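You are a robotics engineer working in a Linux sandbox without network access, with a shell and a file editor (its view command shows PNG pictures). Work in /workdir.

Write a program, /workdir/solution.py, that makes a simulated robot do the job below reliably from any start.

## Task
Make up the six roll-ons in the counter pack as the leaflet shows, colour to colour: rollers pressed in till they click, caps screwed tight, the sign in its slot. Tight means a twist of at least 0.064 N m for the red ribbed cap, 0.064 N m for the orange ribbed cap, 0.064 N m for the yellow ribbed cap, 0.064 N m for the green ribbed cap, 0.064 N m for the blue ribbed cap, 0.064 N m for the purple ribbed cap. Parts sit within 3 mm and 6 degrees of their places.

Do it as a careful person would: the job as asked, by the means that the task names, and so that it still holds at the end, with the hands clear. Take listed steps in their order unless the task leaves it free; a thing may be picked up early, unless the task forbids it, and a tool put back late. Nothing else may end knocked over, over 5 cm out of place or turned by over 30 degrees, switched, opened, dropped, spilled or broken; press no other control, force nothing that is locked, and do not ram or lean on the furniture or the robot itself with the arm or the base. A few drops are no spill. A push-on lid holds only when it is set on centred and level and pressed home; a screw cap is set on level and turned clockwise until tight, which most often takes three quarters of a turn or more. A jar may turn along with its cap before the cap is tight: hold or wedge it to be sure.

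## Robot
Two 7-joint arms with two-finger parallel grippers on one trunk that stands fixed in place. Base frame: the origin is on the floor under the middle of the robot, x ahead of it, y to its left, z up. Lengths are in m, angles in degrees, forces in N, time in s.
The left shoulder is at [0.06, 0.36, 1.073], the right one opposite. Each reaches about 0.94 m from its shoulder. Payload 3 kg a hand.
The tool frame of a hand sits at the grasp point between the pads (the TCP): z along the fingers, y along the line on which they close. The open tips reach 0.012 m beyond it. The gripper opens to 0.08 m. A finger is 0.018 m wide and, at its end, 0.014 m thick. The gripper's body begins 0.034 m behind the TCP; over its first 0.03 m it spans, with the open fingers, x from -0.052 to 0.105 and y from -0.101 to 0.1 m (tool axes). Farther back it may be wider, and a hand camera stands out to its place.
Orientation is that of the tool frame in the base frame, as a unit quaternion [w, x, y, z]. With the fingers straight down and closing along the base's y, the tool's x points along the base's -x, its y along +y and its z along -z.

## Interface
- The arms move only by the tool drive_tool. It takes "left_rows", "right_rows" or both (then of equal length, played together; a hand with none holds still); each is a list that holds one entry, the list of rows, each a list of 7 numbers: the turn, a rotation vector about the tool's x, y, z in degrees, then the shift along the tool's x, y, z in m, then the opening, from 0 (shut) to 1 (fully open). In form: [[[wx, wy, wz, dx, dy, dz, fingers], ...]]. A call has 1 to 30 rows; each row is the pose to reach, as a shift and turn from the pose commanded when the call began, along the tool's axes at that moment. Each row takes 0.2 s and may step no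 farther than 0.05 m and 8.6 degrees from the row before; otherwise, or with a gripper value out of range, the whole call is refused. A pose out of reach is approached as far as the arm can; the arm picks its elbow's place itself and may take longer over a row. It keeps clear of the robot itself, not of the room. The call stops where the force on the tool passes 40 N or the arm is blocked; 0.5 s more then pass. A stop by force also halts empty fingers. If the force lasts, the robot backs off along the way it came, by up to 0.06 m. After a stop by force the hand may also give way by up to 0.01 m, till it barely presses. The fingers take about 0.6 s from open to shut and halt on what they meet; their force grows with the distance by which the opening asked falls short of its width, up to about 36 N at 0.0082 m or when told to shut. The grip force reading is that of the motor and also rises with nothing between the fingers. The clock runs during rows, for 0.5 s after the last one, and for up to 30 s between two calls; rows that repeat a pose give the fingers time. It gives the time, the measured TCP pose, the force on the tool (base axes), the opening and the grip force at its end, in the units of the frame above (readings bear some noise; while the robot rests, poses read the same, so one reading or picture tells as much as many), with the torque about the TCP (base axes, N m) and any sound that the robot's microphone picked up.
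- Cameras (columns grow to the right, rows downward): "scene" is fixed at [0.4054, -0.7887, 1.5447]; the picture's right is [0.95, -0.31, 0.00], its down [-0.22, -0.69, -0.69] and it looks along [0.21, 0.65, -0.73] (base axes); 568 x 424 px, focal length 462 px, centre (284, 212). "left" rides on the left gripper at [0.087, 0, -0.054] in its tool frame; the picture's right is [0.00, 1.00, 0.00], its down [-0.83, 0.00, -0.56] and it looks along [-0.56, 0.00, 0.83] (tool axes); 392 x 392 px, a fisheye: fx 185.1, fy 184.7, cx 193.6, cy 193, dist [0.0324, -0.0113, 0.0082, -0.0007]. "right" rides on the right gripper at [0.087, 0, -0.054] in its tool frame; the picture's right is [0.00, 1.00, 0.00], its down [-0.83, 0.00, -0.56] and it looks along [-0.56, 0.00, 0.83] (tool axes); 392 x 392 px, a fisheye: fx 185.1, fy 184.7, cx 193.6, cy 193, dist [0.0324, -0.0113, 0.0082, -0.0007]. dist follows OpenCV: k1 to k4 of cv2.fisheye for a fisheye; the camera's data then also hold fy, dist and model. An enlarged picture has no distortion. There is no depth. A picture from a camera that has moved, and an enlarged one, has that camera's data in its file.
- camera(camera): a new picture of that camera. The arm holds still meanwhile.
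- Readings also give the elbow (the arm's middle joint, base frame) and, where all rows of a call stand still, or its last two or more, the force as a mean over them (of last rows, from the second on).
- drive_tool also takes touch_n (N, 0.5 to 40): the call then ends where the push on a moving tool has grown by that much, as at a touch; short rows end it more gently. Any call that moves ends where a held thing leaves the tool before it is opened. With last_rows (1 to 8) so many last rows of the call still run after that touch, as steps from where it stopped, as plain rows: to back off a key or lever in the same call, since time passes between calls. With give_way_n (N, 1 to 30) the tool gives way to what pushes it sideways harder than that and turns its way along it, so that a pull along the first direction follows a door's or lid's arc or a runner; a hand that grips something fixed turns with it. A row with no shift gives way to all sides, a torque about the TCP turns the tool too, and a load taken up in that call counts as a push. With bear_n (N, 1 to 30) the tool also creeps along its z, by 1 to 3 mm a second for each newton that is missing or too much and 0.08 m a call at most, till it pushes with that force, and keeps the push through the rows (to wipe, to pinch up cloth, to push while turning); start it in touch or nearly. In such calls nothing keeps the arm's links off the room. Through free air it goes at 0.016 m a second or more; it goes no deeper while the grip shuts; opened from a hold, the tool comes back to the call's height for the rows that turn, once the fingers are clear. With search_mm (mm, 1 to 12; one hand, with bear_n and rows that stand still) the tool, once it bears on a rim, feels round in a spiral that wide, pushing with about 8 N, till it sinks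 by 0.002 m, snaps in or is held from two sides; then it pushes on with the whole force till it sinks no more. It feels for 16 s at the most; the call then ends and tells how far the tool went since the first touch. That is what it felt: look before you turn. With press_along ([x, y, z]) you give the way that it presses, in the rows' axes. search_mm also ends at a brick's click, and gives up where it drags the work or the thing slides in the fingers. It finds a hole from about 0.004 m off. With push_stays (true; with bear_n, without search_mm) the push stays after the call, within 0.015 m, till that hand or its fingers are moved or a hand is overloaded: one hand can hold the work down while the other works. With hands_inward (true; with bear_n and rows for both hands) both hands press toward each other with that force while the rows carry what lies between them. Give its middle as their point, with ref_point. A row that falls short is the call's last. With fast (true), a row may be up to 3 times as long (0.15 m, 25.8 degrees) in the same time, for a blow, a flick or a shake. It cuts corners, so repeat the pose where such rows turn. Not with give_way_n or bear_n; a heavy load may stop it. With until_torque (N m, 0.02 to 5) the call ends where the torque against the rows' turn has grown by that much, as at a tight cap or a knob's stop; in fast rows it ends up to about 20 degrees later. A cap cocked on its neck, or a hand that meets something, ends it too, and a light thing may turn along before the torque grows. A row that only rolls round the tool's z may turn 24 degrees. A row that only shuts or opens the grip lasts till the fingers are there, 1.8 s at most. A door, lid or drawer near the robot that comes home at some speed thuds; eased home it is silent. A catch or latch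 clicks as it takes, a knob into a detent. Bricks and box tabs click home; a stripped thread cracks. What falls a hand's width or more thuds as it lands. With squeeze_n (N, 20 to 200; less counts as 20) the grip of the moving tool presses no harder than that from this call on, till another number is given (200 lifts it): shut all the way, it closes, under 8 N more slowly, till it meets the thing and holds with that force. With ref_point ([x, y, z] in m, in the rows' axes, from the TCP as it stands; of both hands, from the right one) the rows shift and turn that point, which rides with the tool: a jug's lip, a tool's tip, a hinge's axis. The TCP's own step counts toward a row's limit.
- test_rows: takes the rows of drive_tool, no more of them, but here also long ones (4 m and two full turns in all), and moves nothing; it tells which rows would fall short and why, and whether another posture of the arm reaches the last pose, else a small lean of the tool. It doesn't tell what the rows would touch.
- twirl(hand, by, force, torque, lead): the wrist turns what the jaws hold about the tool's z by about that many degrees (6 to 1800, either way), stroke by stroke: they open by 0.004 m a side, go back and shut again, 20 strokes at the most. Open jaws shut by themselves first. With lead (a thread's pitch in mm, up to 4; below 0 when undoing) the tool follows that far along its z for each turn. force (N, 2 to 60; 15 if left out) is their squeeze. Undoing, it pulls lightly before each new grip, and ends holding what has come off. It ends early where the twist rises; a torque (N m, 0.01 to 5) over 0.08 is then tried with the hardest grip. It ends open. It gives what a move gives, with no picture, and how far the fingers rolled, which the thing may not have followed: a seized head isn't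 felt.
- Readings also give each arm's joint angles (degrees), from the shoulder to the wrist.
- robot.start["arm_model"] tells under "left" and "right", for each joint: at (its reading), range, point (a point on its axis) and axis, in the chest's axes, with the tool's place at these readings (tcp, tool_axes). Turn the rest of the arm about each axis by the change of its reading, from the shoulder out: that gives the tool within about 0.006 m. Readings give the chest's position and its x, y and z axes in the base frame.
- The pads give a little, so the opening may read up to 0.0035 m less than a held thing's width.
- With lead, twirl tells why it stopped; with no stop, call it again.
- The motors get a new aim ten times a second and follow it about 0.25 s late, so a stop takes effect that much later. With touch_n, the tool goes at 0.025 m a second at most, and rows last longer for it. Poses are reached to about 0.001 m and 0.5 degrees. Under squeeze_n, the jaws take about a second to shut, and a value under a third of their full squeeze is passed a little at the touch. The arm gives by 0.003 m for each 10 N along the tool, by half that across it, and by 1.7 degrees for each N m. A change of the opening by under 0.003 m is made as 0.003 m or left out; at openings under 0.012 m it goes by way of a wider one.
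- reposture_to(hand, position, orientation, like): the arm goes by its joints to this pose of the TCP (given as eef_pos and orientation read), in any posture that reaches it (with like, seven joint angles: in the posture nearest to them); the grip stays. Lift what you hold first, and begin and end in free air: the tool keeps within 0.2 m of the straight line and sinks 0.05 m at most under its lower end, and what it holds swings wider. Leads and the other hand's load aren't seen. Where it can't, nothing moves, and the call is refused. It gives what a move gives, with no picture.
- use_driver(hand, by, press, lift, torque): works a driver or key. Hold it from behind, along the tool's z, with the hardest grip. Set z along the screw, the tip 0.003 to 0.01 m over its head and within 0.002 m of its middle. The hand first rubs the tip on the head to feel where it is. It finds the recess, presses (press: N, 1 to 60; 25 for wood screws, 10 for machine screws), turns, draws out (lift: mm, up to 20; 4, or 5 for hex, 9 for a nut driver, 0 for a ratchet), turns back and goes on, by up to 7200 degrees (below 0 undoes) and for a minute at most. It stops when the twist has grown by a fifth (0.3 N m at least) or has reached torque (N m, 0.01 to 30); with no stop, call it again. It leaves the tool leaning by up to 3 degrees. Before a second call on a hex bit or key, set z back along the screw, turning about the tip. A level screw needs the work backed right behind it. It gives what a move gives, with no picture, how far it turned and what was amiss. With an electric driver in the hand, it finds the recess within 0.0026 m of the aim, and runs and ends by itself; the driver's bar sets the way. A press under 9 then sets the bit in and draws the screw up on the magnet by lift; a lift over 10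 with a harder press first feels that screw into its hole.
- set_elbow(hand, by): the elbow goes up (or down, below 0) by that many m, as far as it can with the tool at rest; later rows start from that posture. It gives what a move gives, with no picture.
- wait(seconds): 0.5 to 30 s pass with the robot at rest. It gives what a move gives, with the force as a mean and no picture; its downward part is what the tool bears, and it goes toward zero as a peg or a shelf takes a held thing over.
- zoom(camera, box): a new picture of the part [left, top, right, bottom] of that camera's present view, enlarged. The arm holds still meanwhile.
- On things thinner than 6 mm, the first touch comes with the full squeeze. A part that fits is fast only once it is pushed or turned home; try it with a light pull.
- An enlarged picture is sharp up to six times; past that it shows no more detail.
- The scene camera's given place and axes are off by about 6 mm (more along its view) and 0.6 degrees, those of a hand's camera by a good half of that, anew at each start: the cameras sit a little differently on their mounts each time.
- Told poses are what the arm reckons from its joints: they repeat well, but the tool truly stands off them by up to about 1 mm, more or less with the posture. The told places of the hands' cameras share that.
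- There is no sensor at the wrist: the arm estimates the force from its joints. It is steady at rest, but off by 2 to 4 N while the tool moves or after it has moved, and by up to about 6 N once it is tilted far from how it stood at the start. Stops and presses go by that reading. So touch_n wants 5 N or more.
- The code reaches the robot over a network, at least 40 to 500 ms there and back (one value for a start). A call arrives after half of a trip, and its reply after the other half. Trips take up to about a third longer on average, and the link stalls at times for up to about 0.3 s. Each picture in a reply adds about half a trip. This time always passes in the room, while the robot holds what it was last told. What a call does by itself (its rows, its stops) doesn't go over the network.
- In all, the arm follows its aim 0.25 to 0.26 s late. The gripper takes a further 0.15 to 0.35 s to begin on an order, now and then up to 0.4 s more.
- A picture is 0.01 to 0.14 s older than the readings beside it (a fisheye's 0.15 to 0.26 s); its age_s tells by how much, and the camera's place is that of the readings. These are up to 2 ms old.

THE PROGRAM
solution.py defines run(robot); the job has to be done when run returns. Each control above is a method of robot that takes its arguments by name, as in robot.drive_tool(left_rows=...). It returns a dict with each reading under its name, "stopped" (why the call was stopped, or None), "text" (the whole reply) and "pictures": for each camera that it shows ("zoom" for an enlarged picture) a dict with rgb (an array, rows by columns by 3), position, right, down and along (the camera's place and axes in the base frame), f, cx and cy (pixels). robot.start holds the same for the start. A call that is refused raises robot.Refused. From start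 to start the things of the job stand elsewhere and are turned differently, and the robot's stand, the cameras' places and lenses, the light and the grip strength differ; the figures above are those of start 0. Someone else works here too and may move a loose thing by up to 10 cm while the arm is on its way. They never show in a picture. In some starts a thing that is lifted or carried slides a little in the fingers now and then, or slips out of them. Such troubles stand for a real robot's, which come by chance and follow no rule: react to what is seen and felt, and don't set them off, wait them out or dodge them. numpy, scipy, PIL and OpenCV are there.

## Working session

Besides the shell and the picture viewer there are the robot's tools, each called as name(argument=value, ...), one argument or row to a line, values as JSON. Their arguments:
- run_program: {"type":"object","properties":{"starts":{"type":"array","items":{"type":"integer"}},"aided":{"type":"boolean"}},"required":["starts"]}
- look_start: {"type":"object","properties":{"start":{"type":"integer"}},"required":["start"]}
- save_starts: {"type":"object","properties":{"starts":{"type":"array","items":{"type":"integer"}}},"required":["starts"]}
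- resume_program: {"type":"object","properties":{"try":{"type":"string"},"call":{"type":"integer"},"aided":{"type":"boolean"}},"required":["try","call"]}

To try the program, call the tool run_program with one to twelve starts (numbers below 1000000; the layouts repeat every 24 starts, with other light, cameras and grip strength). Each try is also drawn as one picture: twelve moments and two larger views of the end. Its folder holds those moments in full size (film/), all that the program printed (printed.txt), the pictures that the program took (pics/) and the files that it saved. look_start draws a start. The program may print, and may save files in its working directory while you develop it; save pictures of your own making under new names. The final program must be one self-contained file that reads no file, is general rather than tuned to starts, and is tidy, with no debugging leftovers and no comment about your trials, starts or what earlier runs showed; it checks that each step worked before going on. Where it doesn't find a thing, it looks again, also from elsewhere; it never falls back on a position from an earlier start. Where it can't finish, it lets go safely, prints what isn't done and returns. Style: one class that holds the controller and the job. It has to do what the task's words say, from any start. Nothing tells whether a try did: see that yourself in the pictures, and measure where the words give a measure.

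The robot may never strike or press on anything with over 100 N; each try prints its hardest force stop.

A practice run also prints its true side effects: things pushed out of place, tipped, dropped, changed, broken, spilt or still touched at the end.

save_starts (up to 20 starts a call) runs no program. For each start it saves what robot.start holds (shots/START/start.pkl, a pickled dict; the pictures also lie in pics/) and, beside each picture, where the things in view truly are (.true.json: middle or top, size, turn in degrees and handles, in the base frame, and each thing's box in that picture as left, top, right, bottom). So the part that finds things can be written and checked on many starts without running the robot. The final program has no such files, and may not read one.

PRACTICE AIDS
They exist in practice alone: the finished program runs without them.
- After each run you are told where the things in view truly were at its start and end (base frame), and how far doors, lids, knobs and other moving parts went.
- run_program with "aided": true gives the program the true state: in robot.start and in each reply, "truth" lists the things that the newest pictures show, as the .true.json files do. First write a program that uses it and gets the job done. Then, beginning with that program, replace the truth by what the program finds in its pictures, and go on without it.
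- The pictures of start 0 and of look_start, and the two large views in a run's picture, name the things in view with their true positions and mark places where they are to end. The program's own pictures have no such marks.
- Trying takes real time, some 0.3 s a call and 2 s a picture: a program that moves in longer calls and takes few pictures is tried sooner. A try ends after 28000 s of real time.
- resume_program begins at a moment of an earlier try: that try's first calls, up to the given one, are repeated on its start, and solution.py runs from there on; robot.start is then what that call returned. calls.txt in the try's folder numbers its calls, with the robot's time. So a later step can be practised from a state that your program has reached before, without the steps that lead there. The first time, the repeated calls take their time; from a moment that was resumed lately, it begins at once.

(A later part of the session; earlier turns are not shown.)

```bash
cd /workdir; sed -n 310,345p src/1_head.py; cat src/3_plan.py
```

```text
def local(pose, points):
    return (points - pose.place) @ pose.axes


def ring_rims(pack):
    return placed(pack, HOLES[:, None] + RING_RADIUS * circle(24))


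def fit_pack(pack, shots, parts, mount=None):
    """Fits the pack's pose to its rings, and the camera's mount too if one is given.

    Returns the pose, the mount and, for each picture, the share of the rims that fit.
    """
    def gaps(x):
        pose = level_pose(x[0], x[1], np.degrees(x[2] / LEVER), PACK_TOP + (0 if mount is None else x[3]))
        views = shots if mount is None else [remounted(shot, x[4:]) for shot in shots]
        return pose, views, np.array([[edge_gap(view, colour, rim) for colour, rim in enumerate(ring_rims(pose))]
                                      for view in views]).reshape(len(shots), -1)

    x = np.r_[pack.place[:2], np.radians(pack.yaw) * LEVER, [] if mount is None else np.r_[0, mount]]
    for tolerance in (4, 1, 0.3):
        pose, views, _ = gaps(x)
        rims = ring_rims(pose).reshape(-1, 3)
        seen = np.array([in_view(view, rims) & unhidden(view.eye, rims, parts) for view in views])
        x = settle(lambda x: (gaps(x)[2] * seen).ravel(), x, tolerance * MM)
    pose, _, misfit = gaps(x)
    return pose, x[4:], ((abs(misfit) < 0.8 * MM) & seen).sum(1) / np.maximum(seen.sum(1), 30)


def find_pack(shots):
    rings = (HOLES[:, None] + 0.015 * circle(8)).reshape(-1, 3)
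    plan = cv2.GaussianBlur(plan_view(shots, PACK_TOP)[..., :6].copy(), (0, 0), 1.5)
    score, pose = match(plan, rings, np.repeat(range(6), 8), np.arange(0.52, 0.95, 0.008),
                        np.arange(-0.35, 0.5, 0.008), np.arange(-180, 180, 8))
    return level_pose(*pose, PACK_TOP) if score > 0.15 else None


def shoulder(hand):
    return SHOULDER * [1, SIDE[hand], 1]


def reach(hand, points):
    """Level distance of points from the shoulder."""
    return np.linalg.norm((points - shoulder(hand))[..., :2], axis=-1)


def wrist(hand, pose):
    fingers = pose.axes[:, 2]
    back = pose.place - WRIST_BEHIND * fingers
    inward = shoulder(hand) - back
    return back + WRIST_ASIDE * unit(inward - (inward @ fingers) * fingers)


def heading(vector):
    return np.degrees(np.arctan2(vector[1], vector[0]))


def wrapped(degrees):
    return (degrees + 180) % 360 - 180


def easy_yaw(hand, pose):
    """The tool's yaw at which the last joint stands in the middle of its range."""
    return heading(pose.place - shoulder(hand)) - 45 * SIDE[hand]


def attitude(hand, pose):
    """The tool's lean (a rotation vector) and its yaw, counted so that the wrist can turn from one to another."""
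    (xx, xy, x), (yx, yy, y), (_, _, z) = pose.axes
    lean = np.array([y, -x, 0]) * np.arctan2(np.hypot(x, y), -z) / (np.hypot(x, y) + 1e-12)
    middle = easy_yaw(hand, pose)
    return lean, middle + wrapped(heading([yy - xx, -xy - yx]) - middle)


def ease(hand, pose):
    """How easily the arm takes a pose: 1 with room to spare, below 0 if it cannot."""
    spare = ARM_LENGTH - np.linalg.norm(wrist(hand, pose) - shoulder(hand))
    if spare < 0:
        return -1
    twist = abs(attitude(hand, pose)[1] - easy_yaw(hand, pose))
    return min(spare / 0.04, (WRIST_RANGE - twist) / 30, 1)


def shifted(pose, shift):
    return Record(place=pose.place + shift, axes=pose.axes)


def at_least(pose, height):
    return shifted(pose, max(height - pose.place[2], 0) * UP)


def box_skin(middle, half, step):
    points = lattice(*[np.linspace(-size, size, 2 + int(2 * size / step)) for size in half])
    return middle + points[(abs(points) > np.array(half) - 1e-6).any(1)]


def seated(pack, kind, hole):
    """A part as it sits in the finished pack."""
    centre = placed(pack, HOLES[hole]) + (SEAT[kind] - PACK_TOP) * UP
    return Record(kind=kind, colour=None if kind == "plug" else hole, centre=centre, axis=UP)


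def tray_skin(tray, hand):
    rims = [border(*(TRAY_HALF - inset), 4 * MM) + height * UP
            for inset, height in ((0, TRAY_RIM), (4 * MM, TRAY_RIM), (0, TRAY_FLOOR - 2 * MM))]
    fittings = [box_skin([x, 0, (top + TRAY_FLOOR) / 2], [half_x, half_y, (top - TRAY_FLOOR) / 2], 6 * MM)
                for x, half_x, half_y, top in FITTINGS[hand]]
    return placed(tray, np.vstack(rims + fittings))


def obstacles(room, *left_out):
    """Points on everything that stands on the table, but for the things left out."""
    slope = np.array([[np.cos(np.radians(LEAFLET_SLOPE)), 0, np.sin(np.radians(LEAFLET_SLOPE))], [0, 1, 0]])
    sheet = lattice(np.arange(0, 0.33, 0.012), np.linspace(-LEAFLET_HALF, LEAFLET_HALF, 36)) @ slope
    things = [(room.leaflet, placed(room.leaflet, sheet))]
    things += [(tray, tray_skin(tray, hand)) for hand, tray in room.trays.items()]
    things += [(room.pack, placed(room.pack, box_skin(-PACK_HALF[2] * UP, PACK_HALF, 7 * MM)))]
    things += [(room.pack, skin(seated(room.pack, kind, hole))[::2]) for kind, hole in room.done]
    things += [(part, skin(part)[::2]) for part in room.parts]
    if room.sign:
        things.append((room.sign, placed(room.sign, box_skin(0, SIGN_HALF, 6 * MM))))
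    return np.vstack([points for thing, points in things if not any(thing is other for other in left_out)])


def box_distance(points, half):
    beyond = abs(points) - half
    return np.linalg.norm(np.maximum(beyond, 0), axis=-1) + np.minimum(beyond.max(-1), 0)


def floor_under(room, points):
    on_tray = [(abs(local(tray, points))[..., :2] < TRAY_HALF).all(-1) for tray in room.trays.values()]
    return np.where(np.any(on_tray, 0), TRAY_FLOOR, TABLE)


def headroom(room, pose, width):
    """Height of the hand's lowest corner above the table or tray beneath it."""
    corners = placed(pose, hand_corners(width))
    return (corners[..., 2] - floor_under(room, corners)).min()


def clearance(hand, pose, width, points):
    """Distance of the hand and its wrist from the nearest of the points, up to 3 cm."""
    middles, halves, axes = hand_boxes(width)
    near = local(pose, points)
    near = near[(abs(near - [0.025, 0, -0.1]) < [0.115, 0.135, 0.145]).all(1)]
    from_hand = box_distance((near - middles[:, None]) @ axes, halves[:, None]).min(initial=0.03)
    return min(from_hand, np.linalg.norm(points - wrist(hand, pose), axis=1).min() - WRIST_RADIUS)


def in_hand(pose, part):
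    """The part in the tool's frame, as the closing fingers centre and align it."""
    axis = part.axis @ pose.axes
    axis = unit(axis * ([0, 1, 0] if abs(axis[1]) > 0.7 else [1, 0, 1]))
    return Record(kind=part.kind, colour=part.colour, centre=local(pose, part.centre) * [1, 0, 1], axis=axis)


def in_room(pose, held):
    return Record(kind=held.kind, colour=held.colour, centre=placed(pose, held.centre), axis=pose.axes @ held.axis)


def load_points(pose, held):
    """Points on what a hand holds."""
    if held is None:
        return np.zeros((0, 3))
    return placed(pose, placed(held, box_skin(0, SIGN_HALF, 0.015)) if held.kind == "sign" else skin(held)[::6])


def upright_pitch(held):
    """The tool's pitch at which a held part stands upright."""
    return np.degrees(np.arctan2(-held.axis[0], -held.axis[2]))


def carrying(held, axes, centre):
    """The tool's pose, with these axes, that brings a held part's middle to a place."""
    return Record(place=centre - axes @ held.centre, axes=axes)


def grasp_aims(part, ways):
    """(way, merit, axes, point between the pads) of the ways to take a part, whatever is around it.

    "direct" holds it from above, ready to go in; "hand over" holds its lower end crosswise
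    for the other hand to take; "fetch" is any hold that will move it to a better place.
    """
    lean, along = np.degrees(np.arccos(np.clip(part.axis[2], -1, 1))), heading(part.axis)
    if "direct" in ways and lean < 40:
        tilt = turn("z", along) @ turn("y", lean) @ turn("z", -along)
        for yaw, pitch in lattice(range(0, 360, 15), (0, -12, 12, -24, 24) if part.kind == "bottle" else [0]):
            for rise in GRIP_ABOVE[part.kind]:
                yield "direct", -abs(pitch) / 15, tilt @ tool_axes(along + yaw, pitch), part.centre + rise * part.axis
    if "hand over" in ways and 40 <= lean < 140:
        for roll in (0, -10, 10):
            point = part.centre - GRIP_BELOW[part.kind] * part.axis
            yield "hand over", -abs(roll) / 15, tool_axes(along, 90 - lean, roll), point
    if "fetch" in ways:
        middle = part.centre + (2 * MM if part.kind == "plug" else 0) * part.axis
        pitches = range(-50, 21, 10) if lean < 150 else (-50, -40, 20)  # What stands on its head is to be laid down.
        for yaw, pitch, roll in lattice(range(0, 360, 15), pitches, (0, -12, 12)):
            axes = tool_axes(along + yaw, pitch, roll)
            skew = np.degrees(np.arcsin(min(abs(axes[:, 1] @ part.axis), 1)))
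            merit = -abs(pitch) / 30 - abs(roll) / 15 - min(skew, 105 - skew) / 15
            aside = 5 * MM * unit(axes[:, 0] * (1 - UP))
            if part.kind == "bottle" and skew < 70:
                aside, merit = 0.016 * part.axis, merit - skew / 15
            for side in (0, -1, 1):
                yield "fetch", merit - 0.6 * abs(side), axes, middle + side * aside


def grasps(hand, part, room, ways):
    """The grasps of a part that the hand can make in these ways, best first."""
    if reach(hand, part.centre) > 0.91:
        return []
    points, own = obstacles(room, part), skin(part)[::2]
    points = points[np.linalg.norm(points - part.centre, axis=1) < 0.35]
    aims = [(way, merit, ease(hand, Record(place=point, axes=axes)), axes, point)
            for way, merit, axes, point in grasp_aims(part, ways)]
    found = []
    for way, merit, comfort, axes, point in sorted(aims, key=lambda aim: -aim[1] - aim[2]):
        if comfort < 0.1 or (len(found) > 5 and merit + comfort < found[5].merit):
            continue
        span = 2 * abs((own - point) @ axes[:, 1]).max()
        for gap, rise in ((6 * MM, 0), (3.5 * MM, 0), (3.5 * MM, 2.5 * MM)):
            pose, width = Record(place=point, axes=axes), min(span + 2 * gap, FULL_OPENING)
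            raised = max(2 * MM - headroom(room, pose, width), 0) + rise
            pose = shifted(pose, raised * UP)
            if local(pose, point)[2] > 9.6 * MM or clearance(hand, pose, width, own) < MM:
                continue
            room_left = min(clearance(hand, pose, width, points), 6 * MM)
            if room_left > 1.5 * MM:
                penalty = (6 * MM - room_left) / (1.5 * MM) + (gap < 6 * MM) / 2 + (rise > 0) / 2
                found.append(Record(hand=hand, way=way, part=part, pose=pose, width=width,
                                    held=in_hand(pose, part), merit=merit + comfort - penalty))
                found.sort(key=lambda grasp: -grasp.merit)
            if room_left == 6 * MM or room_left < -4 * MM:
                break
    return found


def settings(hand, held, centre, pitch, room, points, width):
    """The poses, best first, from which the hand can set a held part at a place with this pitch."""
    found = []
    for yaw in range(0, 360, 10):
        pose = carrying(held, tool_axes(yaw, pitch), centre)
        merit = ease(hand, pose)
        if merit > 0.2 and headroom(room, pose, width) > MM:
            room_left = clearance(hand, pose, width, points)
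            if room_left > 2 * MM:
                found.append((merit + min(room_left, 0.012) / 0.006, pose))
    return [pose for _, pose in sorted(found, key=lambda entry: -entry[0])]


def setting(hand, held, hole, room):
    """The hand's pose with a held part seated in a hole of the pack, or None if it cannot be."""
    goal, width = seated(room.pack, held.kind, hole), 2 * SHAPES[held.kind].radius + 8 * MM
    points = obstacles(Record(**{**vars(room), "done": [entry for entry in room.done if entry[1] != hole]}))
    return next(iter(settings(hand, held, goal.centre, upright_pitch(held), room, points, width)), None)


def taken_over(part):
    """How a part sits in the hand that took it from the other."""
    centre = GRIP_ABOVE[part.kind][0] * UP
    return Record(kind=part.kind, colour=part.colour, centre=centre, axis=-UP)


def best_grasp(part, hole, room, fetch=True):
    """The best way to get a part into a hole or, failing that, to a better place."""
    options = []
    for hand in SIDE:
        found = grasps(hand, part, room, ["direct"])[:12]
        if setting(OTHER[hand], taken_over(part), hole, room):
            options += grasps(hand, part, room, ["hand over"])[:1]
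        options += [next((grasp for grasp in found if setting(hand, grasp.held, hole, room)), None)]
    options = [grasp for grasp in options if grasp]
    if fetch and all(grasp.merit < -1.5 for grasp in options):
        options += [grasp for hand in SIDE for grasp in grasps(hand, part, room, ["fetch"])[:1]]
    return max(options, key=lambda grasp: grasp.merit - 2 * (grasp.way == "fetch"), default=None)


def sign_setting(held, pack, along, across, depth, slant):
    """The hand's pose with the sign's leading corner so deep in the slot.

    The sign is slanted in its plane about the point where its leading side passes the slot's mouth;
    along counts toward that end of the slot.
    """
    tilt = turn("y", held.end * slant)
    pivot = SLOT + [held.end * (SIGN_HALF[0] + along), across, 0]
    middle = pivot + tilt @ [-held.end * SIGN_HALF[0], 0, SIGN_HALF[2] - depth]
    axes = pack.axes @ tilt @ held.axes.T
    return Record(place=placed(pack, middle) - axes @ held.place, axes=axes)


def sign_grasp(room):
    """The left hand's best hold on the top of the sign, near one end, from which it also reaches the slot."""
    options, points = [], obstacles(room, room.sign)
    for yaw, end, facing in lattice((0, 180), (1, -1), (1, -1)):
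        pose = Record(place=placed(room.sign, np.array([0.03 * end, 0, SIGN_HALF[2] - 0.014])),
                      axes=room.sign.axes @ tool_axes(yaw))
        held = Record(kind="sign", colour=None, place=local(pose, room.sign.place), end=end * facing, home=pose,
                      axes=pose.axes.T @ room.sign.axes @ np.diag([facing, facing, 1]))
        stations = [pose] + [sign_setting(held, room.pack, 0, 0, 0, slant) for slant in (0, SIGN_SLANT)]
        merit = min(ease("left", station) for station in stations)
        if merit > 0.15 and clearance("left", pose, 0.016, points) > 4 * MM:
            options.append((merit + facing, held))
    return max(options, key=lambda option: option[0], default=(0, None))[1]


def resting_pitches(held):
    """The tool's pitches at which a held part, once let go, stands upright or comes to lie."""
    if abs(held.axis[1]) > 0.5:
        return [0]
    pitches = []
    for offset, tolerance in ((0, 0), (90, 35), (-90, 35)):
        wanted = wrapped(upright_pitch(held) + offset)
        pitch = np.clip(wanted, -50, 28)
        if abs(pitch - wanted) <= tolerance:
            pitches.append(pitch)
    return sorted(pitches, key=abs) or [0]


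def resting_places(hand, held, hole, start, room):
    """Poses, likeliest first, from which a held part can be left in the open, ready to be taken for its hole."""
    points, pitches, width = obstacles(room), resting_pitches(held), 2 * abs(skin(held)[:, 1]).max() + 0.012
    stands = (tool_axes(0, pitches[0]) @ held.axis)[2] > 0.9
    takers = [side if stands else OTHER[side] for side in SIDE if setting(side, taken_over(held), hole, room)]
    spots = lattice(np.arange(room.front + 0.05, 0.8, 0.02), np.arange(-0.5, 0.55, 0.02), [TABLE])
    spots[:, 2] = floor_under(room, spots)
    space = KDTree(points[:, :2]).query(spots[:, :2])[0] - SHAPES[held.kind].half
    away = np.maximum(reach(hand, spots), np.min([reach(side, spots) for side in takers or [hand]], 0))
    cost = (np.linalg.norm(spots - start, axis=1) + 10 * np.maximum(0.035 - space, 0) + 9 * (space < 0.004)
            + 12 * np.maximum(away - 0.75, 0) + 8 * np.maximum(room.front + 0.07 - spots[:, 0], 0))
    for _ in range(16):
        spot = spots[cost.argmin()]
        cost[np.linalg.norm(spots - spot, axis=1) < 0.035] += 0.3
        for pitch in pitches:
            down = -tool_axes(0, pitch)[2]
            height = max((skin(held) @ down).max(), (hand_corners(width) @ down).max() + 1.5 * MM) - held.centre @ down
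            yield from settings(hand, held, spot + height * UP, pitch, room, points, width)[::2]


def is_free(pose, half, shift, points):
    """Whether a level thing can slide by a shift without closing in on any of the points."""
    points = local(pose, points[points[:, 2] < PACK_TOP])[:, :2]
    needed = np.minimum(box_distance(points, half) - MM, 0.012)
    steps = (shift @ pose.axes)[:2] * np.linspace(0, 1, 15)[1:, None, None]
    return (box_distance(points - steps, half) > needed).all()


def crowding(room, holes):
    """By how much something tall stands within the sweep of a hand that turns a cap over one of these holes."""
    points = obstacles(room)
    tall = points[(points[:, 2] > 0.845) & (points[:, 2] < 0.95), :2]
    return np.maximum(HAND_SWEEP - KDTree(tall).query(holes[..., :2])[0], 0).max(-1)


def pack_shift(room):
    """The short, free slide after which the left hand reaches all of the pack, and the right hand most of it."""
    shifts = lattice(np.arange(-24, 7), np.arange(-20, 21), [0]) / 100
    spots = placed(room.pack, np.vstack([HOLES, SLOT])) + shifts[:, None]
    far = {hand: np.maximum(reach(hand, spots) - EASY_REACH, 0) for hand in SIDE}
    cost = (np.linalg.norm(shifts, axis=1) + 30 * far["left"].max(1) + 3 * far["right"][:, :6].max(1)
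            + 20 * crowding(room, spots[:, :6]))
    corners = placed(room.pack, lattice((-1, 1), (-1, 1), [0]) * PACK_HALF)
    cost[corners[:, 0].min() + shifts[:, 0] < room.front + 0.005] += 9
    points = obstacles(room, room.pack)
    return next(shift for shift in shifts[np.argsort(cost)] if is_free(room.pack, PACK_HALF[:2], shift, points))


def riders(room, side):
    """What stands on a tray."""
    things = [(part, part.centre) for part in room.parts] + ([(room.sign, room.sign.place)] if room.sign else [])
    return [thing for thing, place in things if (abs(local(room.trays[side], place))[:2] < TRAY_HALF).all()]


def after_slide(room, side, shift):
    """The room as it will be once a tray has slid, and its parts in their old order."""
    moved = riders(room, side)
    parts = [Record(**{**vars(part), "centre": part.centre + shift * any(part is other for other in moved)})
             for part in room.parts]
    sign = shifted(room.sign, shift) if side == "left" and room.sign else room.sign
    trays = {**room.trays, side: shifted(room.trays[side], shift)}
    return Record(**{**vars(room), "parts": parts, "sign": sign, "trays": trays})


def tray_shifts(room, side):
    """Slides of a tray that a hand can make: toward the robot, and to either side."""
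    tray, holes = room.trays[side], placed(room.pack, HOLES)
    points = obstacles(room, tray, *riders(room, side))

    def is_feasible(shift):
        return (tray.place[0] + shift[0] > room.front + 0.07 and is_free(tray, TRAY_HALF, shift, points)
                and crowding(after_slide(room, side, shift), holes) <= crowding(room, holes)
                and tray_hold(room, side, shift) is not None)

    for choices in (lattice((-0.09, -0.07, -0.05), (0, 0.03, -0.03)), [(0, 0.04)], [(0, -0.04)]):
        yield from islice(filter(is_feasible, (tray.axes @ [x, y, 0] for x, y in choices)), 1)


def best_hold(holds, shift, points, fixed):
    """Of (cost, pose, width) the best in which a hand can take hold of a thing and follow it through a slide."""
    options = [(min(ease(hand, pose), ease(hand, shifted(pose, shift))), cost, hand, pose, width)
               for hand in SIDE for cost, pose, width in holds]
    for comfort, _, hand, pose, width in sorted(options, key=lambda option: option[1] - option[0]):
        if comfort > 0.2 and clearance(hand, pose, width, points) > 3.5 * MM and all(
                clearance(hand, shifted(pose, share * shift), width, fixed) > 4 * MM for share in (0.5, 1)):
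            return Record(hand=hand, pose=pose, width=width)


def tray_hold(room, side, shift):
    """A grip across one of a tray's racks."""
    tray, holds = room.trays[side], []
    for x, half_x, half_y, top in FITTINGS[side][:2]:
        for y, yaw, pitch in lattice(np.linspace(-1, 1, 15) * (half_y - 0.012), (90, -90), (0, -15)):
            place = placed(tray, np.array([x, y, max(top - 0.002, TRAY_FLOOR + 0.015) - pitch * 1e-4]))
            pose = Record(place=place, axes=tray.axes @ tool_axes(yaw, pitch))
            holds.append((8 * abs(y) - pitch / 15, pose, 2 * half_x + 0.012))
    return best_hold(holds, shift, obstacles(room), obstacles(room, tray, *riders(room, side)))


def pack_hold(room, shift):
    """A grip on a bottle in the pack or, while that is empty, both open fingertips just above its top."""
    spots = [(0, -0.011, 90), (0, 0.037, 90), (-0.031, -0.005, 0), (0.031, -0.005, 0),
             (-0.04, -0.011, 90), (0.04, -0.011, 90), (-0.084, 0, 0), (0.084, 0, 0)]
    height, width = 0.019, PRESS_WIDTH
    if room.done:
        spots = [(*HOLES[hole, :2], yaw) for kind, hole in room.done if kind == "bottle" for yaw in range(0, 180, 30)]
        height, width = 0.031, 0.033
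    holds = [(5 * np.hypot(x, y) + abs(pitch) / 15,
              Record(place=placed(room.pack, np.array([x, y, height])),
                     axes=room.pack.axes @ tool_axes(yaw + way, pitch)), width)
             for x, y, yaw in spots for way, pitch in lattice((0, 180), (0, -15, 15, -30))]
    return best_hold(holds, shift, obstacles(room), obstacles(room, room.pack))


def unhidden(eye, points, parts):
    """Which points no part hides from the eye."""
    rays = points[:, None] + np.arange(0, 0.1, 0.004)[:, None] * unit(eye - points)[:, None]
    return np.all([part_distance(part, rays).min(1) > 1.5 * MM for part in parts] + [np.ones(len(points))], 0)


def camera_pose(eye, point):
    """The tool's pose at which its camera looks from the eye straight at a point."""
    ray = unit(point - eye)
    axes = tool_axes(heading(ray), np.degrees(np.arccos(-ray[2])) - CAMERA_TILT)
    return Record(place=eye - axes @ CAMERA_PLACE, axes=axes)


def viewpoints(hand, point, distances, tilts, points):
    """Poses in free air from which the hand's camera looks at a point."""
    for yaw, tilt in lattice(range(0, 360, 20), tilts):
        for distance in distances:
            back = turn("z", yaw) @ turn("y", -tilt) @ UP
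            pose = camera_pose(point + distance * back, point)
            if ease(hand, pose) > 0.25 and pose.place[2] > 0.85 and clearance(hand, pose, 0.08, points) > 0.02:
                yield Record(pose=pose, eye=point + distance * back, back=back, yaw=yaw, tilt=tilt)
                break


def spread_out(views, count):
    """So many of the views, as unlike in yaw and tilt as they can be."""
    marks = np.array([np.r_[unit(view.back[:2]), view.tilt / 45] for view in views])
    chosen = [0]
    for _ in range(count - 1):
        chosen.append(np.linalg.norm(marks[:, None] - marks[chosen], axis=-1).min(1).argmax())
    return [views[index] for index in chosen]


def view_pair(hand, part, room, grasp):
    """Two clear views of a part from well apart; one shows an end of it, the last is near the grasp."""
    views = list(viewpoints(hand, part.centre, (0.24, 0.3), (15, 30, 45), obstacles(room)))
    others = [other for other in room.parts if 0 < np.linalg.norm(other.centre - part.centre) < 0.12]
    others += [seated(room.pack, *entry) for entry in room.done if entry[0] == "bottle"]
    marks = skin(part)[::10]
    for view in views:
        clear = unhidden(view.eye, marks, others)
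        if room.sign:
            clear &= ~behind_sign(view.eye, marks, room.sign)
        to_top = marks + (view.eye - marks) * np.maximum(PACK_TOP - marks[:, 2:], 0) / (view.eye[2] - marks[:, 2:])
        clear &= box_distance(local(room.pack, to_top)[:, :2], PACK_HALF[:2]) > 2 * MM
        view.merit = 6 * clear.mean() - abs(attitude(hand, view.pose)[1] - attitude(hand, grasp)[1]) / 600
        view.end_on = min(abs(view.back @ part.axis), 0.6) * (part.kind == "cap")

    def merit(pair):
        first, last = pair
        apart = min(np.linalg.norm(first.back - last.back), 0.8)
        return first.merit + 1.5 * last.merit + 3 * apart + 3 * max(first.end_on, last.end_on)

    return [view.pose for view in max(permutations(views, 2), key=merit, default=[])]


def meeting(room):
    """The poses of both hands for a hand-over, each leaning 45 degrees, at a low and open spot."""
    points = obstacles(room)
    spots = lattice(np.arange(room.front + 0.08, 0.76, 0.03), np.arange(-0.21, 0.22, 0.03), (0.83, 0.86, 0.89, 0.93))
    off_pack = box_distance(local(room.pack, spots)[:, :2], PACK_HALF[:2])
    cost = spots[:, 2] + 2 * np.maximum(0.04 - off_pack, 0) + 0.1 * np.linalg.norm(spots[:, :2] - [0.66, 0], axis=1)
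    for spot in spots[np.argsort(cost)]:
        poses = {hand: Record(place=spot, axes=tool_axes(-90 * side, 45)) for hand, side in SIDE.items()}
        sweep = [(hand, shifted(pose, [0, SIDE[hand] * back, 0])) for hand, pose in poses.items()
                 for back in (0, 0.03, 0.06, 0.09)]
        if all(ease(hand, pose) > 0.3 and clearance(hand, pose, 0.04, points) > 0.02 for hand, pose in sweep):
            return poses


def route(hand, start, goal, step):
    """The poses on the straight way to a goal, the wrist turning the way that its range allows."""
    (lean, yaw), (last_lean, last_yaw) = attitude(hand, start), attitude(hand, goal)
    degrees = abs(last_yaw - yaw) + 1.1 * np.degrees(np.linalg.norm(last_lean - lean))
    count = int(max(np.linalg.norm(goal.place - start.place) / step, degrees / 8.2)) + 1
    return [Record(place=start.place + share * (goal.place - start.place),
                   axes=Rotation.from_rotvec(lean + share * (last_lean - lean)).as_matrix()
                   @ tool_axes(yaw + share * (last_yaw - yaw)))
            for share in np.arange(1, count + 1) / count]
```

```bash
cd /workdir; sed -n 1,360p src/4_job.py
```

```text
class Job:
    """The controller and the job. A step that has not worked raises RuntimeError, and run() recovers."""

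    def __init__(self, robot):
        self.robot, self.readings = robot, dict(robot.start)
        self.lens = {hand: robot.start["pictures"][hand] for hand in SIDE}
        self.aim = {hand: self.pose(hand) for hand in SIDE}
        self.width = dict.fromkeys(SIDE, FULL_OPENING)
        self.held = dict.fromkeys(SIDE)
        self.mount = {hand: np.zeros(6) for hand in SIDE}
        self.white = {hand: np.full(3, 190.0) for hand in SIDE}
        self.calibrated, self.room = False, None
        self.tray_homes = {}  # Where the trays stood that were slid aside.
        self.done, self.fast = [], []  # (kind, hole) of the parts put in, and of those pressed or screwed home
        self.sign_in = False
        self.steps_left = 120

    # Moving

    def pose(self, hand):
        w, x, y, z = self.readings[f"{hand}_orientation"]
        return Record(place=np.array(self.readings[f"{hand}_eef_pos"]),
                      axes=Rotation.from_quat([x, y, z, w]).as_matrix())

    def opening(self, hand):
        return self.readings[f"{hand}_opening"]

    def drive(self, hand, poses, **options):
        """Plays poses as rows. Returns the reply to the last call."""
        for first in range(0, len(poses), 30):
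            start, chunk = self.aim[hand], poses[first:first + 30]
            rows = [[*Rotation.from_matrix(start.axes.T @ pose.axes).as_rotvec(degrees=True),
                     *local(start, pose.place), self.width[hand] / FULL_OPENING] for pose in chunk]
            reply = self.robot.drive_tool(**{f"{hand}_rows": [np.round(rows, 6).tolist()]}, **options)
            self.readings.update(reply)
            astray = reply["stopped"] or "out of reach" in reply["text"]
            self.aim[hand] = self.pose(hand) if astray or "bear_n" in options else chunk[-1]
            if astray:
                break
        for side, held in self.held.items():
            if held and self.opening(side) < held.grip / 2:
                self.held[side] = None
                raise RuntimeError(f"the {held.kind} slipped out of the fingers")
        return reply

    def go(self, hand, goal, step=0.04, linger=0):
        """Moves straight through free air; with linger, stays that many rows for the arm to come to rest."""
        reply = self.drive(hand, route(hand, self.aim[hand], goal, step) + [goal] * linger)
        if linger:
            self.aim[hand] = self.pose(hand)
        if reply["stopped"] or np.linalg.norm(self.pose(hand).place - goal.place) > 0.02:
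            raise RuntimeError(f"the {hand} hand did not get there ({reply['stopped'] or 'out of reach'})")

    def arrive(self, hand, goal, step=0.02):
        """Moves, comes to rest and takes out what error is left."""
        for _ in range(3):
            self.go(hand, goal, step, linger=6)
            pose = self.pose(hand)
            error, twist = np.linalg.norm(pose.place - goal.place), abs(pose.axes - goal.axes).max()
            if error < 0.25 * MM and twist < 0.004:
                return
        if error > 2 * MM:
            raise RuntimeError(f"the {hand} hand did not settle")

    def touch(self, hand, goal, force=7):
        """Moves slowly until something is felt. Returns how far short of the goal the hand is."""
        self.drive(hand, route(hand, self.aim[hand], goal, 3 * MM), touch_n=force)
        return np.linalg.norm(self.pose(hand).place - goal.place)

    def bear(self, hand, force, still, poses=(), **options):
        """Presses along the fingers, at rest for some rows and then through the poses, and eases off again.

        Returns what was heard.
        """
        reply = self.drive(hand, [self.aim[hand]] * still + list(poses), bear_n=force, **options)
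        if not reply["stopped"]:
            fingers = self.aim[hand].axes[:, 2]
            push = min(-fingers @ self.readings[f"{hand}_force"], force)
            self.drive(hand, [shifted(self.aim[hand], -GIVE * max(push, 0) * fingers)] * 5)
            self.aim[hand] = self.pose(hand)
        return reply.get("heard") or ""

    def grip(self, hand, width):
        self.width[hand] = min(width, FULL_OPENING)
        self.drive(hand, [self.aim[hand]])
        return self.opening(hand)

    def rise(self, hand, height):
        if height > self.aim[hand].place[2] + MM:
            self.go(hand, at_least(self.aim[hand], height), 0.025)

    def cruise_height(self, hand, goal):
        """The least height that the hand must keep for it and its load to clear everything on the way."""
        start, held, points = self.aim[hand], self.held[hand], obstacles(self.room)
        tree = KDTree(points)

        def is_clear(pose):
            if headroom(self.room, pose, FULL_OPENING) < 0.02 or clearance(hand, pose, FULL_OPENING, points) < 0.015:
                return False
            load = load_points(pose, held)
            return not len(load) or (load[:, 2].min() > TRAY_RIM + 0.012 and tree.query(load)[0].min() > 0.012)

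        for height in np.arange(0.785, 1.05, 0.015):
            first, last = at_least(start, height), at_least(goal, height)
            if all(map(is_clear, [first] + route(hand, first, last, 0.02))):
                break
        return height

    def travel(self, hand, goal, width=None, linger=0):
        """Goes up, across and down to a goal, and sets the opening on the way."""
        height = self.cruise_height(hand, goal)
        self.rise(hand, height)
        self.width[hand] = self.width[hand] if width is None else width
        if height > goal.place[2]:
            self.go(hand, at_least(goal, height))
        self.go(hand, goal, 0.025 if height > goal.place[2] else 0.04, linger)

    def park(self, hand):
        """Takes an empty hand off the table and gives its arm the usual posture."""
        goal = Record(place=PARK * [1, SIDE[hand], 1], axes=tool_axes(-45 * SIDE[hand]))
        if np.linalg.norm(self.aim[hand].place - goal.place) > 0.03:
            self.rise(hand, 0.97)
            self.drive(hand, route(hand, self.aim[hand], goal, 0.048))
        if self.wound_up(hand, 25) or np.linalg.norm(self.aim[hand].place - goal.place) > 0.03:
            x, y, z, w = Rotation.from_matrix(goal.axes).as_quat()
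            self.readings.update(self.robot.reposture_to(hand=hand, position=goal.place.tolist(),
                                                         orientation=[w, x, y, z], like=PARK_JOINTS))
            self.aim[hand] = self.pose(hand)

    def wound_up(self, hand, degrees):
        """Whether the upper arm has turned that far about itself."""
        return abs(self.readings[f"{hand}_joint angles"][2]) > degrees

    def take_turn(self, hand):
        """Clears the table of the other arm."""
        self.park(OTHER[hand])
        if self.wound_up(hand, 70) and not self.held[hand]:
            self.park(hand)

    # Looking

    def look(self, hand, point, half):
        """An enlarged picture of what lies within half a width of a point."""
        tool, lens = self.pose(hand), self.lens[hand]
        ray = (local(tool, point) - CAMERA_PLACE) @ CAMERA_AXES
        aside = np.hypot(*ray[:2]) + 1e-9
        middle = [lens["cx"], lens["cy"]] + lens["f"] * np.arctan2(aside, ray[2]) * ray[:2] / aside
        span = lens["f"] * half / np.linalg.norm(ray)
        box = np.clip(np.r_[middle - span, middle + span], 0, len(lens["rgb"]))
        picture = self.robot.zoom(camera=hand, box=np.rint(box).astype(int).tolist())["pictures"]["zoom"]
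        axes = Rotation.from_matrix(np.column_stack([picture[name] for name in ("right", "down", "along")])).as_matrix()
        shot = Record(hand=hand, rgb=np.asarray(picture["rgb"]), told_eye=np.array(picture["position"]), told_axes=axes,
                      f=picture["f"], centre=np.array([picture["cx"], picture["cy"]]), tool=tool,
                      scale=picture["f"] / np.linalg.norm(ray), width=self.opening(hand))
        develop(shot, self.mount[hand], self.white[hand])
        return shot

    def in_pack(self):
        return [seated(self.room.pack, kind, hole) for kind, hole in self.done]

    def survey(self):
        """Looks over the whole table with both hands and finds everything on it."""
        shots, eyes = [], SURVEY_EYES + np.random.default_rng(self.steps_left).uniform(-0.015, 0.015, (4, 3))
        for hand, side in SIDE.items():
            self.take_turn(hand)
            self.rise(hand, 1.0)
            self.width[hand] = FULL_OPENING
            for eye in eyes:
                self.go(hand, camera_pose(eye * [1, side, 1], SURVEY_AIM * [1, side, 1]), linger=8)
                shots += [self.look(hand, tile * [1, side, 1], 0.14) for tile in SURVEY_TILES]
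        pack = find_pack(shots)
        if pack is None:
            raise RuntimeError("the pack was not found")
        if not self.calibrated:
            pack = self.calibrate(pack, shots)
        room, near = find_furniture(shots), showing(shots, pack.place)
        room.done, room.pack = self.done, pack
        for _ in range(2):
            room.pack = fit_pack(room.pack, near, [seated(room.pack, *entry) for entry in self.done])[0]
        upright = slotted_sign(room.pack) if self.sign_in else upright_sign(room.trays["left"])
        room.sign = find_sign(showing(shots, upright.place), upright)
        for kind, hole in product(("bottle", "cap"), range(6)):
            share, is_due = presence(near, room, kind, hole), kind == "bottle" or ("plug", hole) in self.fast
            if share < 0.2:
                self.forget(kind, hole)
            elif share > 0.6 and is_due and (kind, hole) not in self.done:
                self.done.append((kind, hole))
        wanted = [(kind, None if kind == "plug" else hole) for kind in SHAPES for hole in range(6)
                  if (kind, hole) not in self.done]
        room.parts = find_loose(shots, room, wanted)
        self.room = room

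    def forget(self, kind, hole):
        """Notes that a part is not in its place, nor anything above it."""
        for entries in (self.done, self.fast):
            entries[:] = [entry for entry in entries if entry[1] != hole or SEAT[entry[0]] < SEAT[kind]]

    def calibrate(self, pack, survey):
        """Finds each camera's white and its true place on the hand from views of the pack."""
        room = find_furniture(survey)
        room.pack, room.done, room.parts = pack, [], []
        room.sign = upright_sign(room.trays["left"])
        self.room = room
        for hand in ("right", "left"):
            self.take_turn(hand)
            views = list(viewpoints(hand, pack.place, (0.18, 0.22, 0.27, 0.33), (10, 34, 55), obstacles(room)))
            shots = []
            for view in sorted(spread_out(views, 8), key=lambda view: attitude(hand, view.pose)[1]):
                self.travel(hand, view.pose, linger=8)
                shots.append(self.look(hand, pack.place, 0.11))
            blank = placed(pack, lattice([-0.031, 0.031], [-0.04, -0.01, 0.02], [0]))
            tones = np.vstack([lookup(shot, shot.rgb.astype(float), blank, np.nan) for shot in shots])
            self.white[hand] = np.nanmedian(tones, 0) / CREAM
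            afar = [shot for shot in survey if shot.hand == hand]
            for shot in shots + afar:
                develop(shot, self.mount[hand], self.white[hand])
            pack, mount, quality = fit_pack(pack, shots + showing(afar, pack.place), [], self.mount[hand])
            if np.sort(quality[:len(shots)])[1] < 0.5:
                raise RuntimeError("the views of the pack disagree")
            self.mount[hand] = mount
            for shot in afar:
                develop(shot, mount, self.white[hand])
        self.calibrated = True
        return level_pose(*pack.place[:2], pack.yaw, PACK_TOP)

    def sight_pack(self, hand, above):
        """Goes to a pose above the pack and corrects the pack's pose. Returns whether it is much the same."""
        self.travel(hand, above, linger=8)
        held, old = self.held[hand], self.room.pack
        hiding = self.in_pack() + ([in_room(self.pose(hand), held)] if held and held.kind != "sign" else [])
        pack, _, quality = fit_pack(old, [self.look(hand, old.place, 0.11)], hiding)
        if quality[0] < 0.5:
            pack = self.seek_pack(hand)
        self.room.pack = pack
        return np.linalg.norm(ring_rims(pack) - ring_rims(old), axis=-1).max() < 0.012

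    def seek_pack(self, hand):
        """Finds the pack from higher up, somewhere near where it was."""
        place, shots = self.room.pack.place, []
        views = viewpoints(hand, place, (0.3, 0.36), (15, 30), obstacles(self.room))
        views = sorted(views, key=lambda view: abs(attitude(hand, view.pose)[1] - attitude(hand, self.aim[hand])[1]))
        for view in views[:8:7]:
            self.rise(hand, view.pose.place[2])
            self.go(hand, view.pose, linger=8)
            shots.append(self.look(hand, place, 0.18))
        pack = find_pack(shots)
        if pack is not None:
            for _ in range(2):
                pack, _, quality = fit_pack(pack, shots, [seated(pack, *entry) for entry in self.done])
            if quality.max() > 0.5:
                return pack
        raise RuntimeError("the pack is not where it was")

    def hover(self, hand, pose_for):
        """Stops above the pack until it is seen where it is expected. Returns the pose for the work there."""
        for _ in range(3):
            pose = pose_for()
            if pose is None or ease(hand, pose) < 0.05:
                raise RuntimeError("the pack is out of reach")
            if self.sight_pack(hand, at_least(shifted(pose, 0.05 * UP), 0.885)):
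                return pose
        raise RuntimeError("the pack keeps moving")

    def inspect(self, grasp):
        """Takes a close look at the part that is to be grasped and returns it as it is found."""
        hand, part, room, shots = grasp.hand, grasp.part, self.room, []
        self.take_turn(hand)
        for pose in view_pair(hand, part, room, grasp.pose):
            self.travel(hand, pose, FULL_OPENING, linger=8)
            shots.append(self.look(hand, part.centre, SHAPES[part.kind].half + 0.035))
        others = [other for other in room.parts if other is not part]
        found = [fit for fit in find_parts(part.kind, part.colour, shots, room)
                 if fit.quality > 0.4 and all(part_distance(other, fit.centre) > 0 for other in others)]
        if not found:
            raise RuntimeError(f"the {part.kind} is not where it was")
        fit = max(found, key=lambda fit: fit.quality - 10 * np.linalg.norm(fit.centre - part.centre))
        if fit.kind == "plug":
            fit = refine_plug(fit, shots, room)
        room.parts = others + [fit]
        return fit

    # Handling

    def pick(self, grasp):
        """Takes a part. Returns the way that it is held: "fetch" if the grip is not the one that was meant."""
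        hand, part = grasp.hand, grasp.part
        self.take_turn(hand)
        above = shifted(grasp.pose, max(skin(part)[:, 2].max() + 0.025 - grasp.pose.place[2], 0.03) * UP)
        self.travel(hand, above, grasp.width)
        self.arrive(hand, above)
        shot = self.look(hand, part.centre, SHAPES[part.kind].half + 0.015)
        marks, sign = core(part), self.room.sign
        if in_view(shot, marks, sign).mean() > 0.6 and coverage([shot], label_of(part), marks, sign) < 0.3:
            raise RuntimeError(f"the {part.kind} has moved")
        if self.touch(hand, grasp.pose, 8) > 4 * MM:
            raise RuntimeError(f"the fingers met something beside the {part.kind}")
        self.room.parts = [other for other in self.room.parts if other is not part]
        self.close_on(hand, grasp.held, *OPENINGS[part.kind]["fetch"])
        self.rise(hand, above.place[2])
        least, most = OPENINGS[part.kind][grasp.way]
        return grasp.way if least * MM < self.opening(hand) < most * MM else "fetch"

    def close_on(self, hand, held, least, most):
        """Shuts the fingers on a thing and checks its width."""
        width = self.width[hand]
        opening = self.grip(hand, 0)
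        if not least * MM < opening < most * MM:
            self.grip(hand, width)
            raise RuntimeError(f"the grip on the {held.kind} reads {opening / MM:.1f} mm")
        self.held[hand] = Record(**{**vars(held), "grip": opening})

    def release(self, hand, gap=5 * MM):
        """Opens the fingers by a gap on each side. A cap that is seen to cling to one of them is gripped anew."""
        held, self.held[hand], width = self.held[hand], None, self.opening(hand) + 2 * gap
        for tries_left in (3, 2, 1, 0):
            self.grip(hand, width)
            self.drive(hand, [self.aim[hand]] * 4)
            if not (tries_left and held and held.kind == "cap" and self.clings(hand, held, gap)):
                return
            self.grip(hand, 0)

    def clings(self, hand, held, gap):
        """Whether a part has followed one of the fingers as they opened."""
        pose = self.pose(hand)
        part = in_room(pose, held)
        places = core(part) + np.array([0, -gap, gap])[:, None, None] * pose.axes[:, 1]
        free, *aside = coverage([self.look(hand, part.centre, 0.03)], label_of(part), places, None)
        return max(aside) > free + 0.03

    def hand_over(self, giver):
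        """The other hand takes the held part by its top."""
        taker, held, poses = OTHER[giver], self.held[giver], meeting(self.room)
        aside = {hand: np.array([0, 0.11 * side, 0]) for hand, side in SIDE.items()}
        self.travel(giver, shifted(poses[giver], aside[giver]))
        self.travel(taker, shifted(poses[taker], aside[taker]), 2 * SHAPES[held.kind].radius + 0.012)
        self.arrive(giver, poses[giver], 0.03)
        taken = taken_over(held)
        goal = carrying(taken, poses[taker].axes, placed(self.pose(giver), held.centre))
        ready = shifted(goal, -0.035 * goal.axes[:, 2])
        try:
            self.arrive(taker, ready, 0.03)
            if self.touch(taker, goal) > 4 * MM:
                raise RuntimeError("the hands met")
            self.close_on(taker, taken, *OPENINGS[held.kind]["direct"])
            self.release(giver)
        finally:
            leaving = giver if self.held[taker] else taker
            back = shifted(self.aim[leaving], -0.05 * self.aim[leaving].axes[:, 2])
            self.go(leaving, back, 0.015)
            self.go(leaving, shifted(back, aside[leaving]))
            self.park(leaving)
        return taker

    def hole_for(self, part):
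        if part.kind != "plug":
            return part.colour
        holes = [hole for hole in range(6) if ("plug", hole) not in self.done]
        return min(holes, key=lambda hole: placed(self.room.pack, HOLES[hole])[1], default=0)
```

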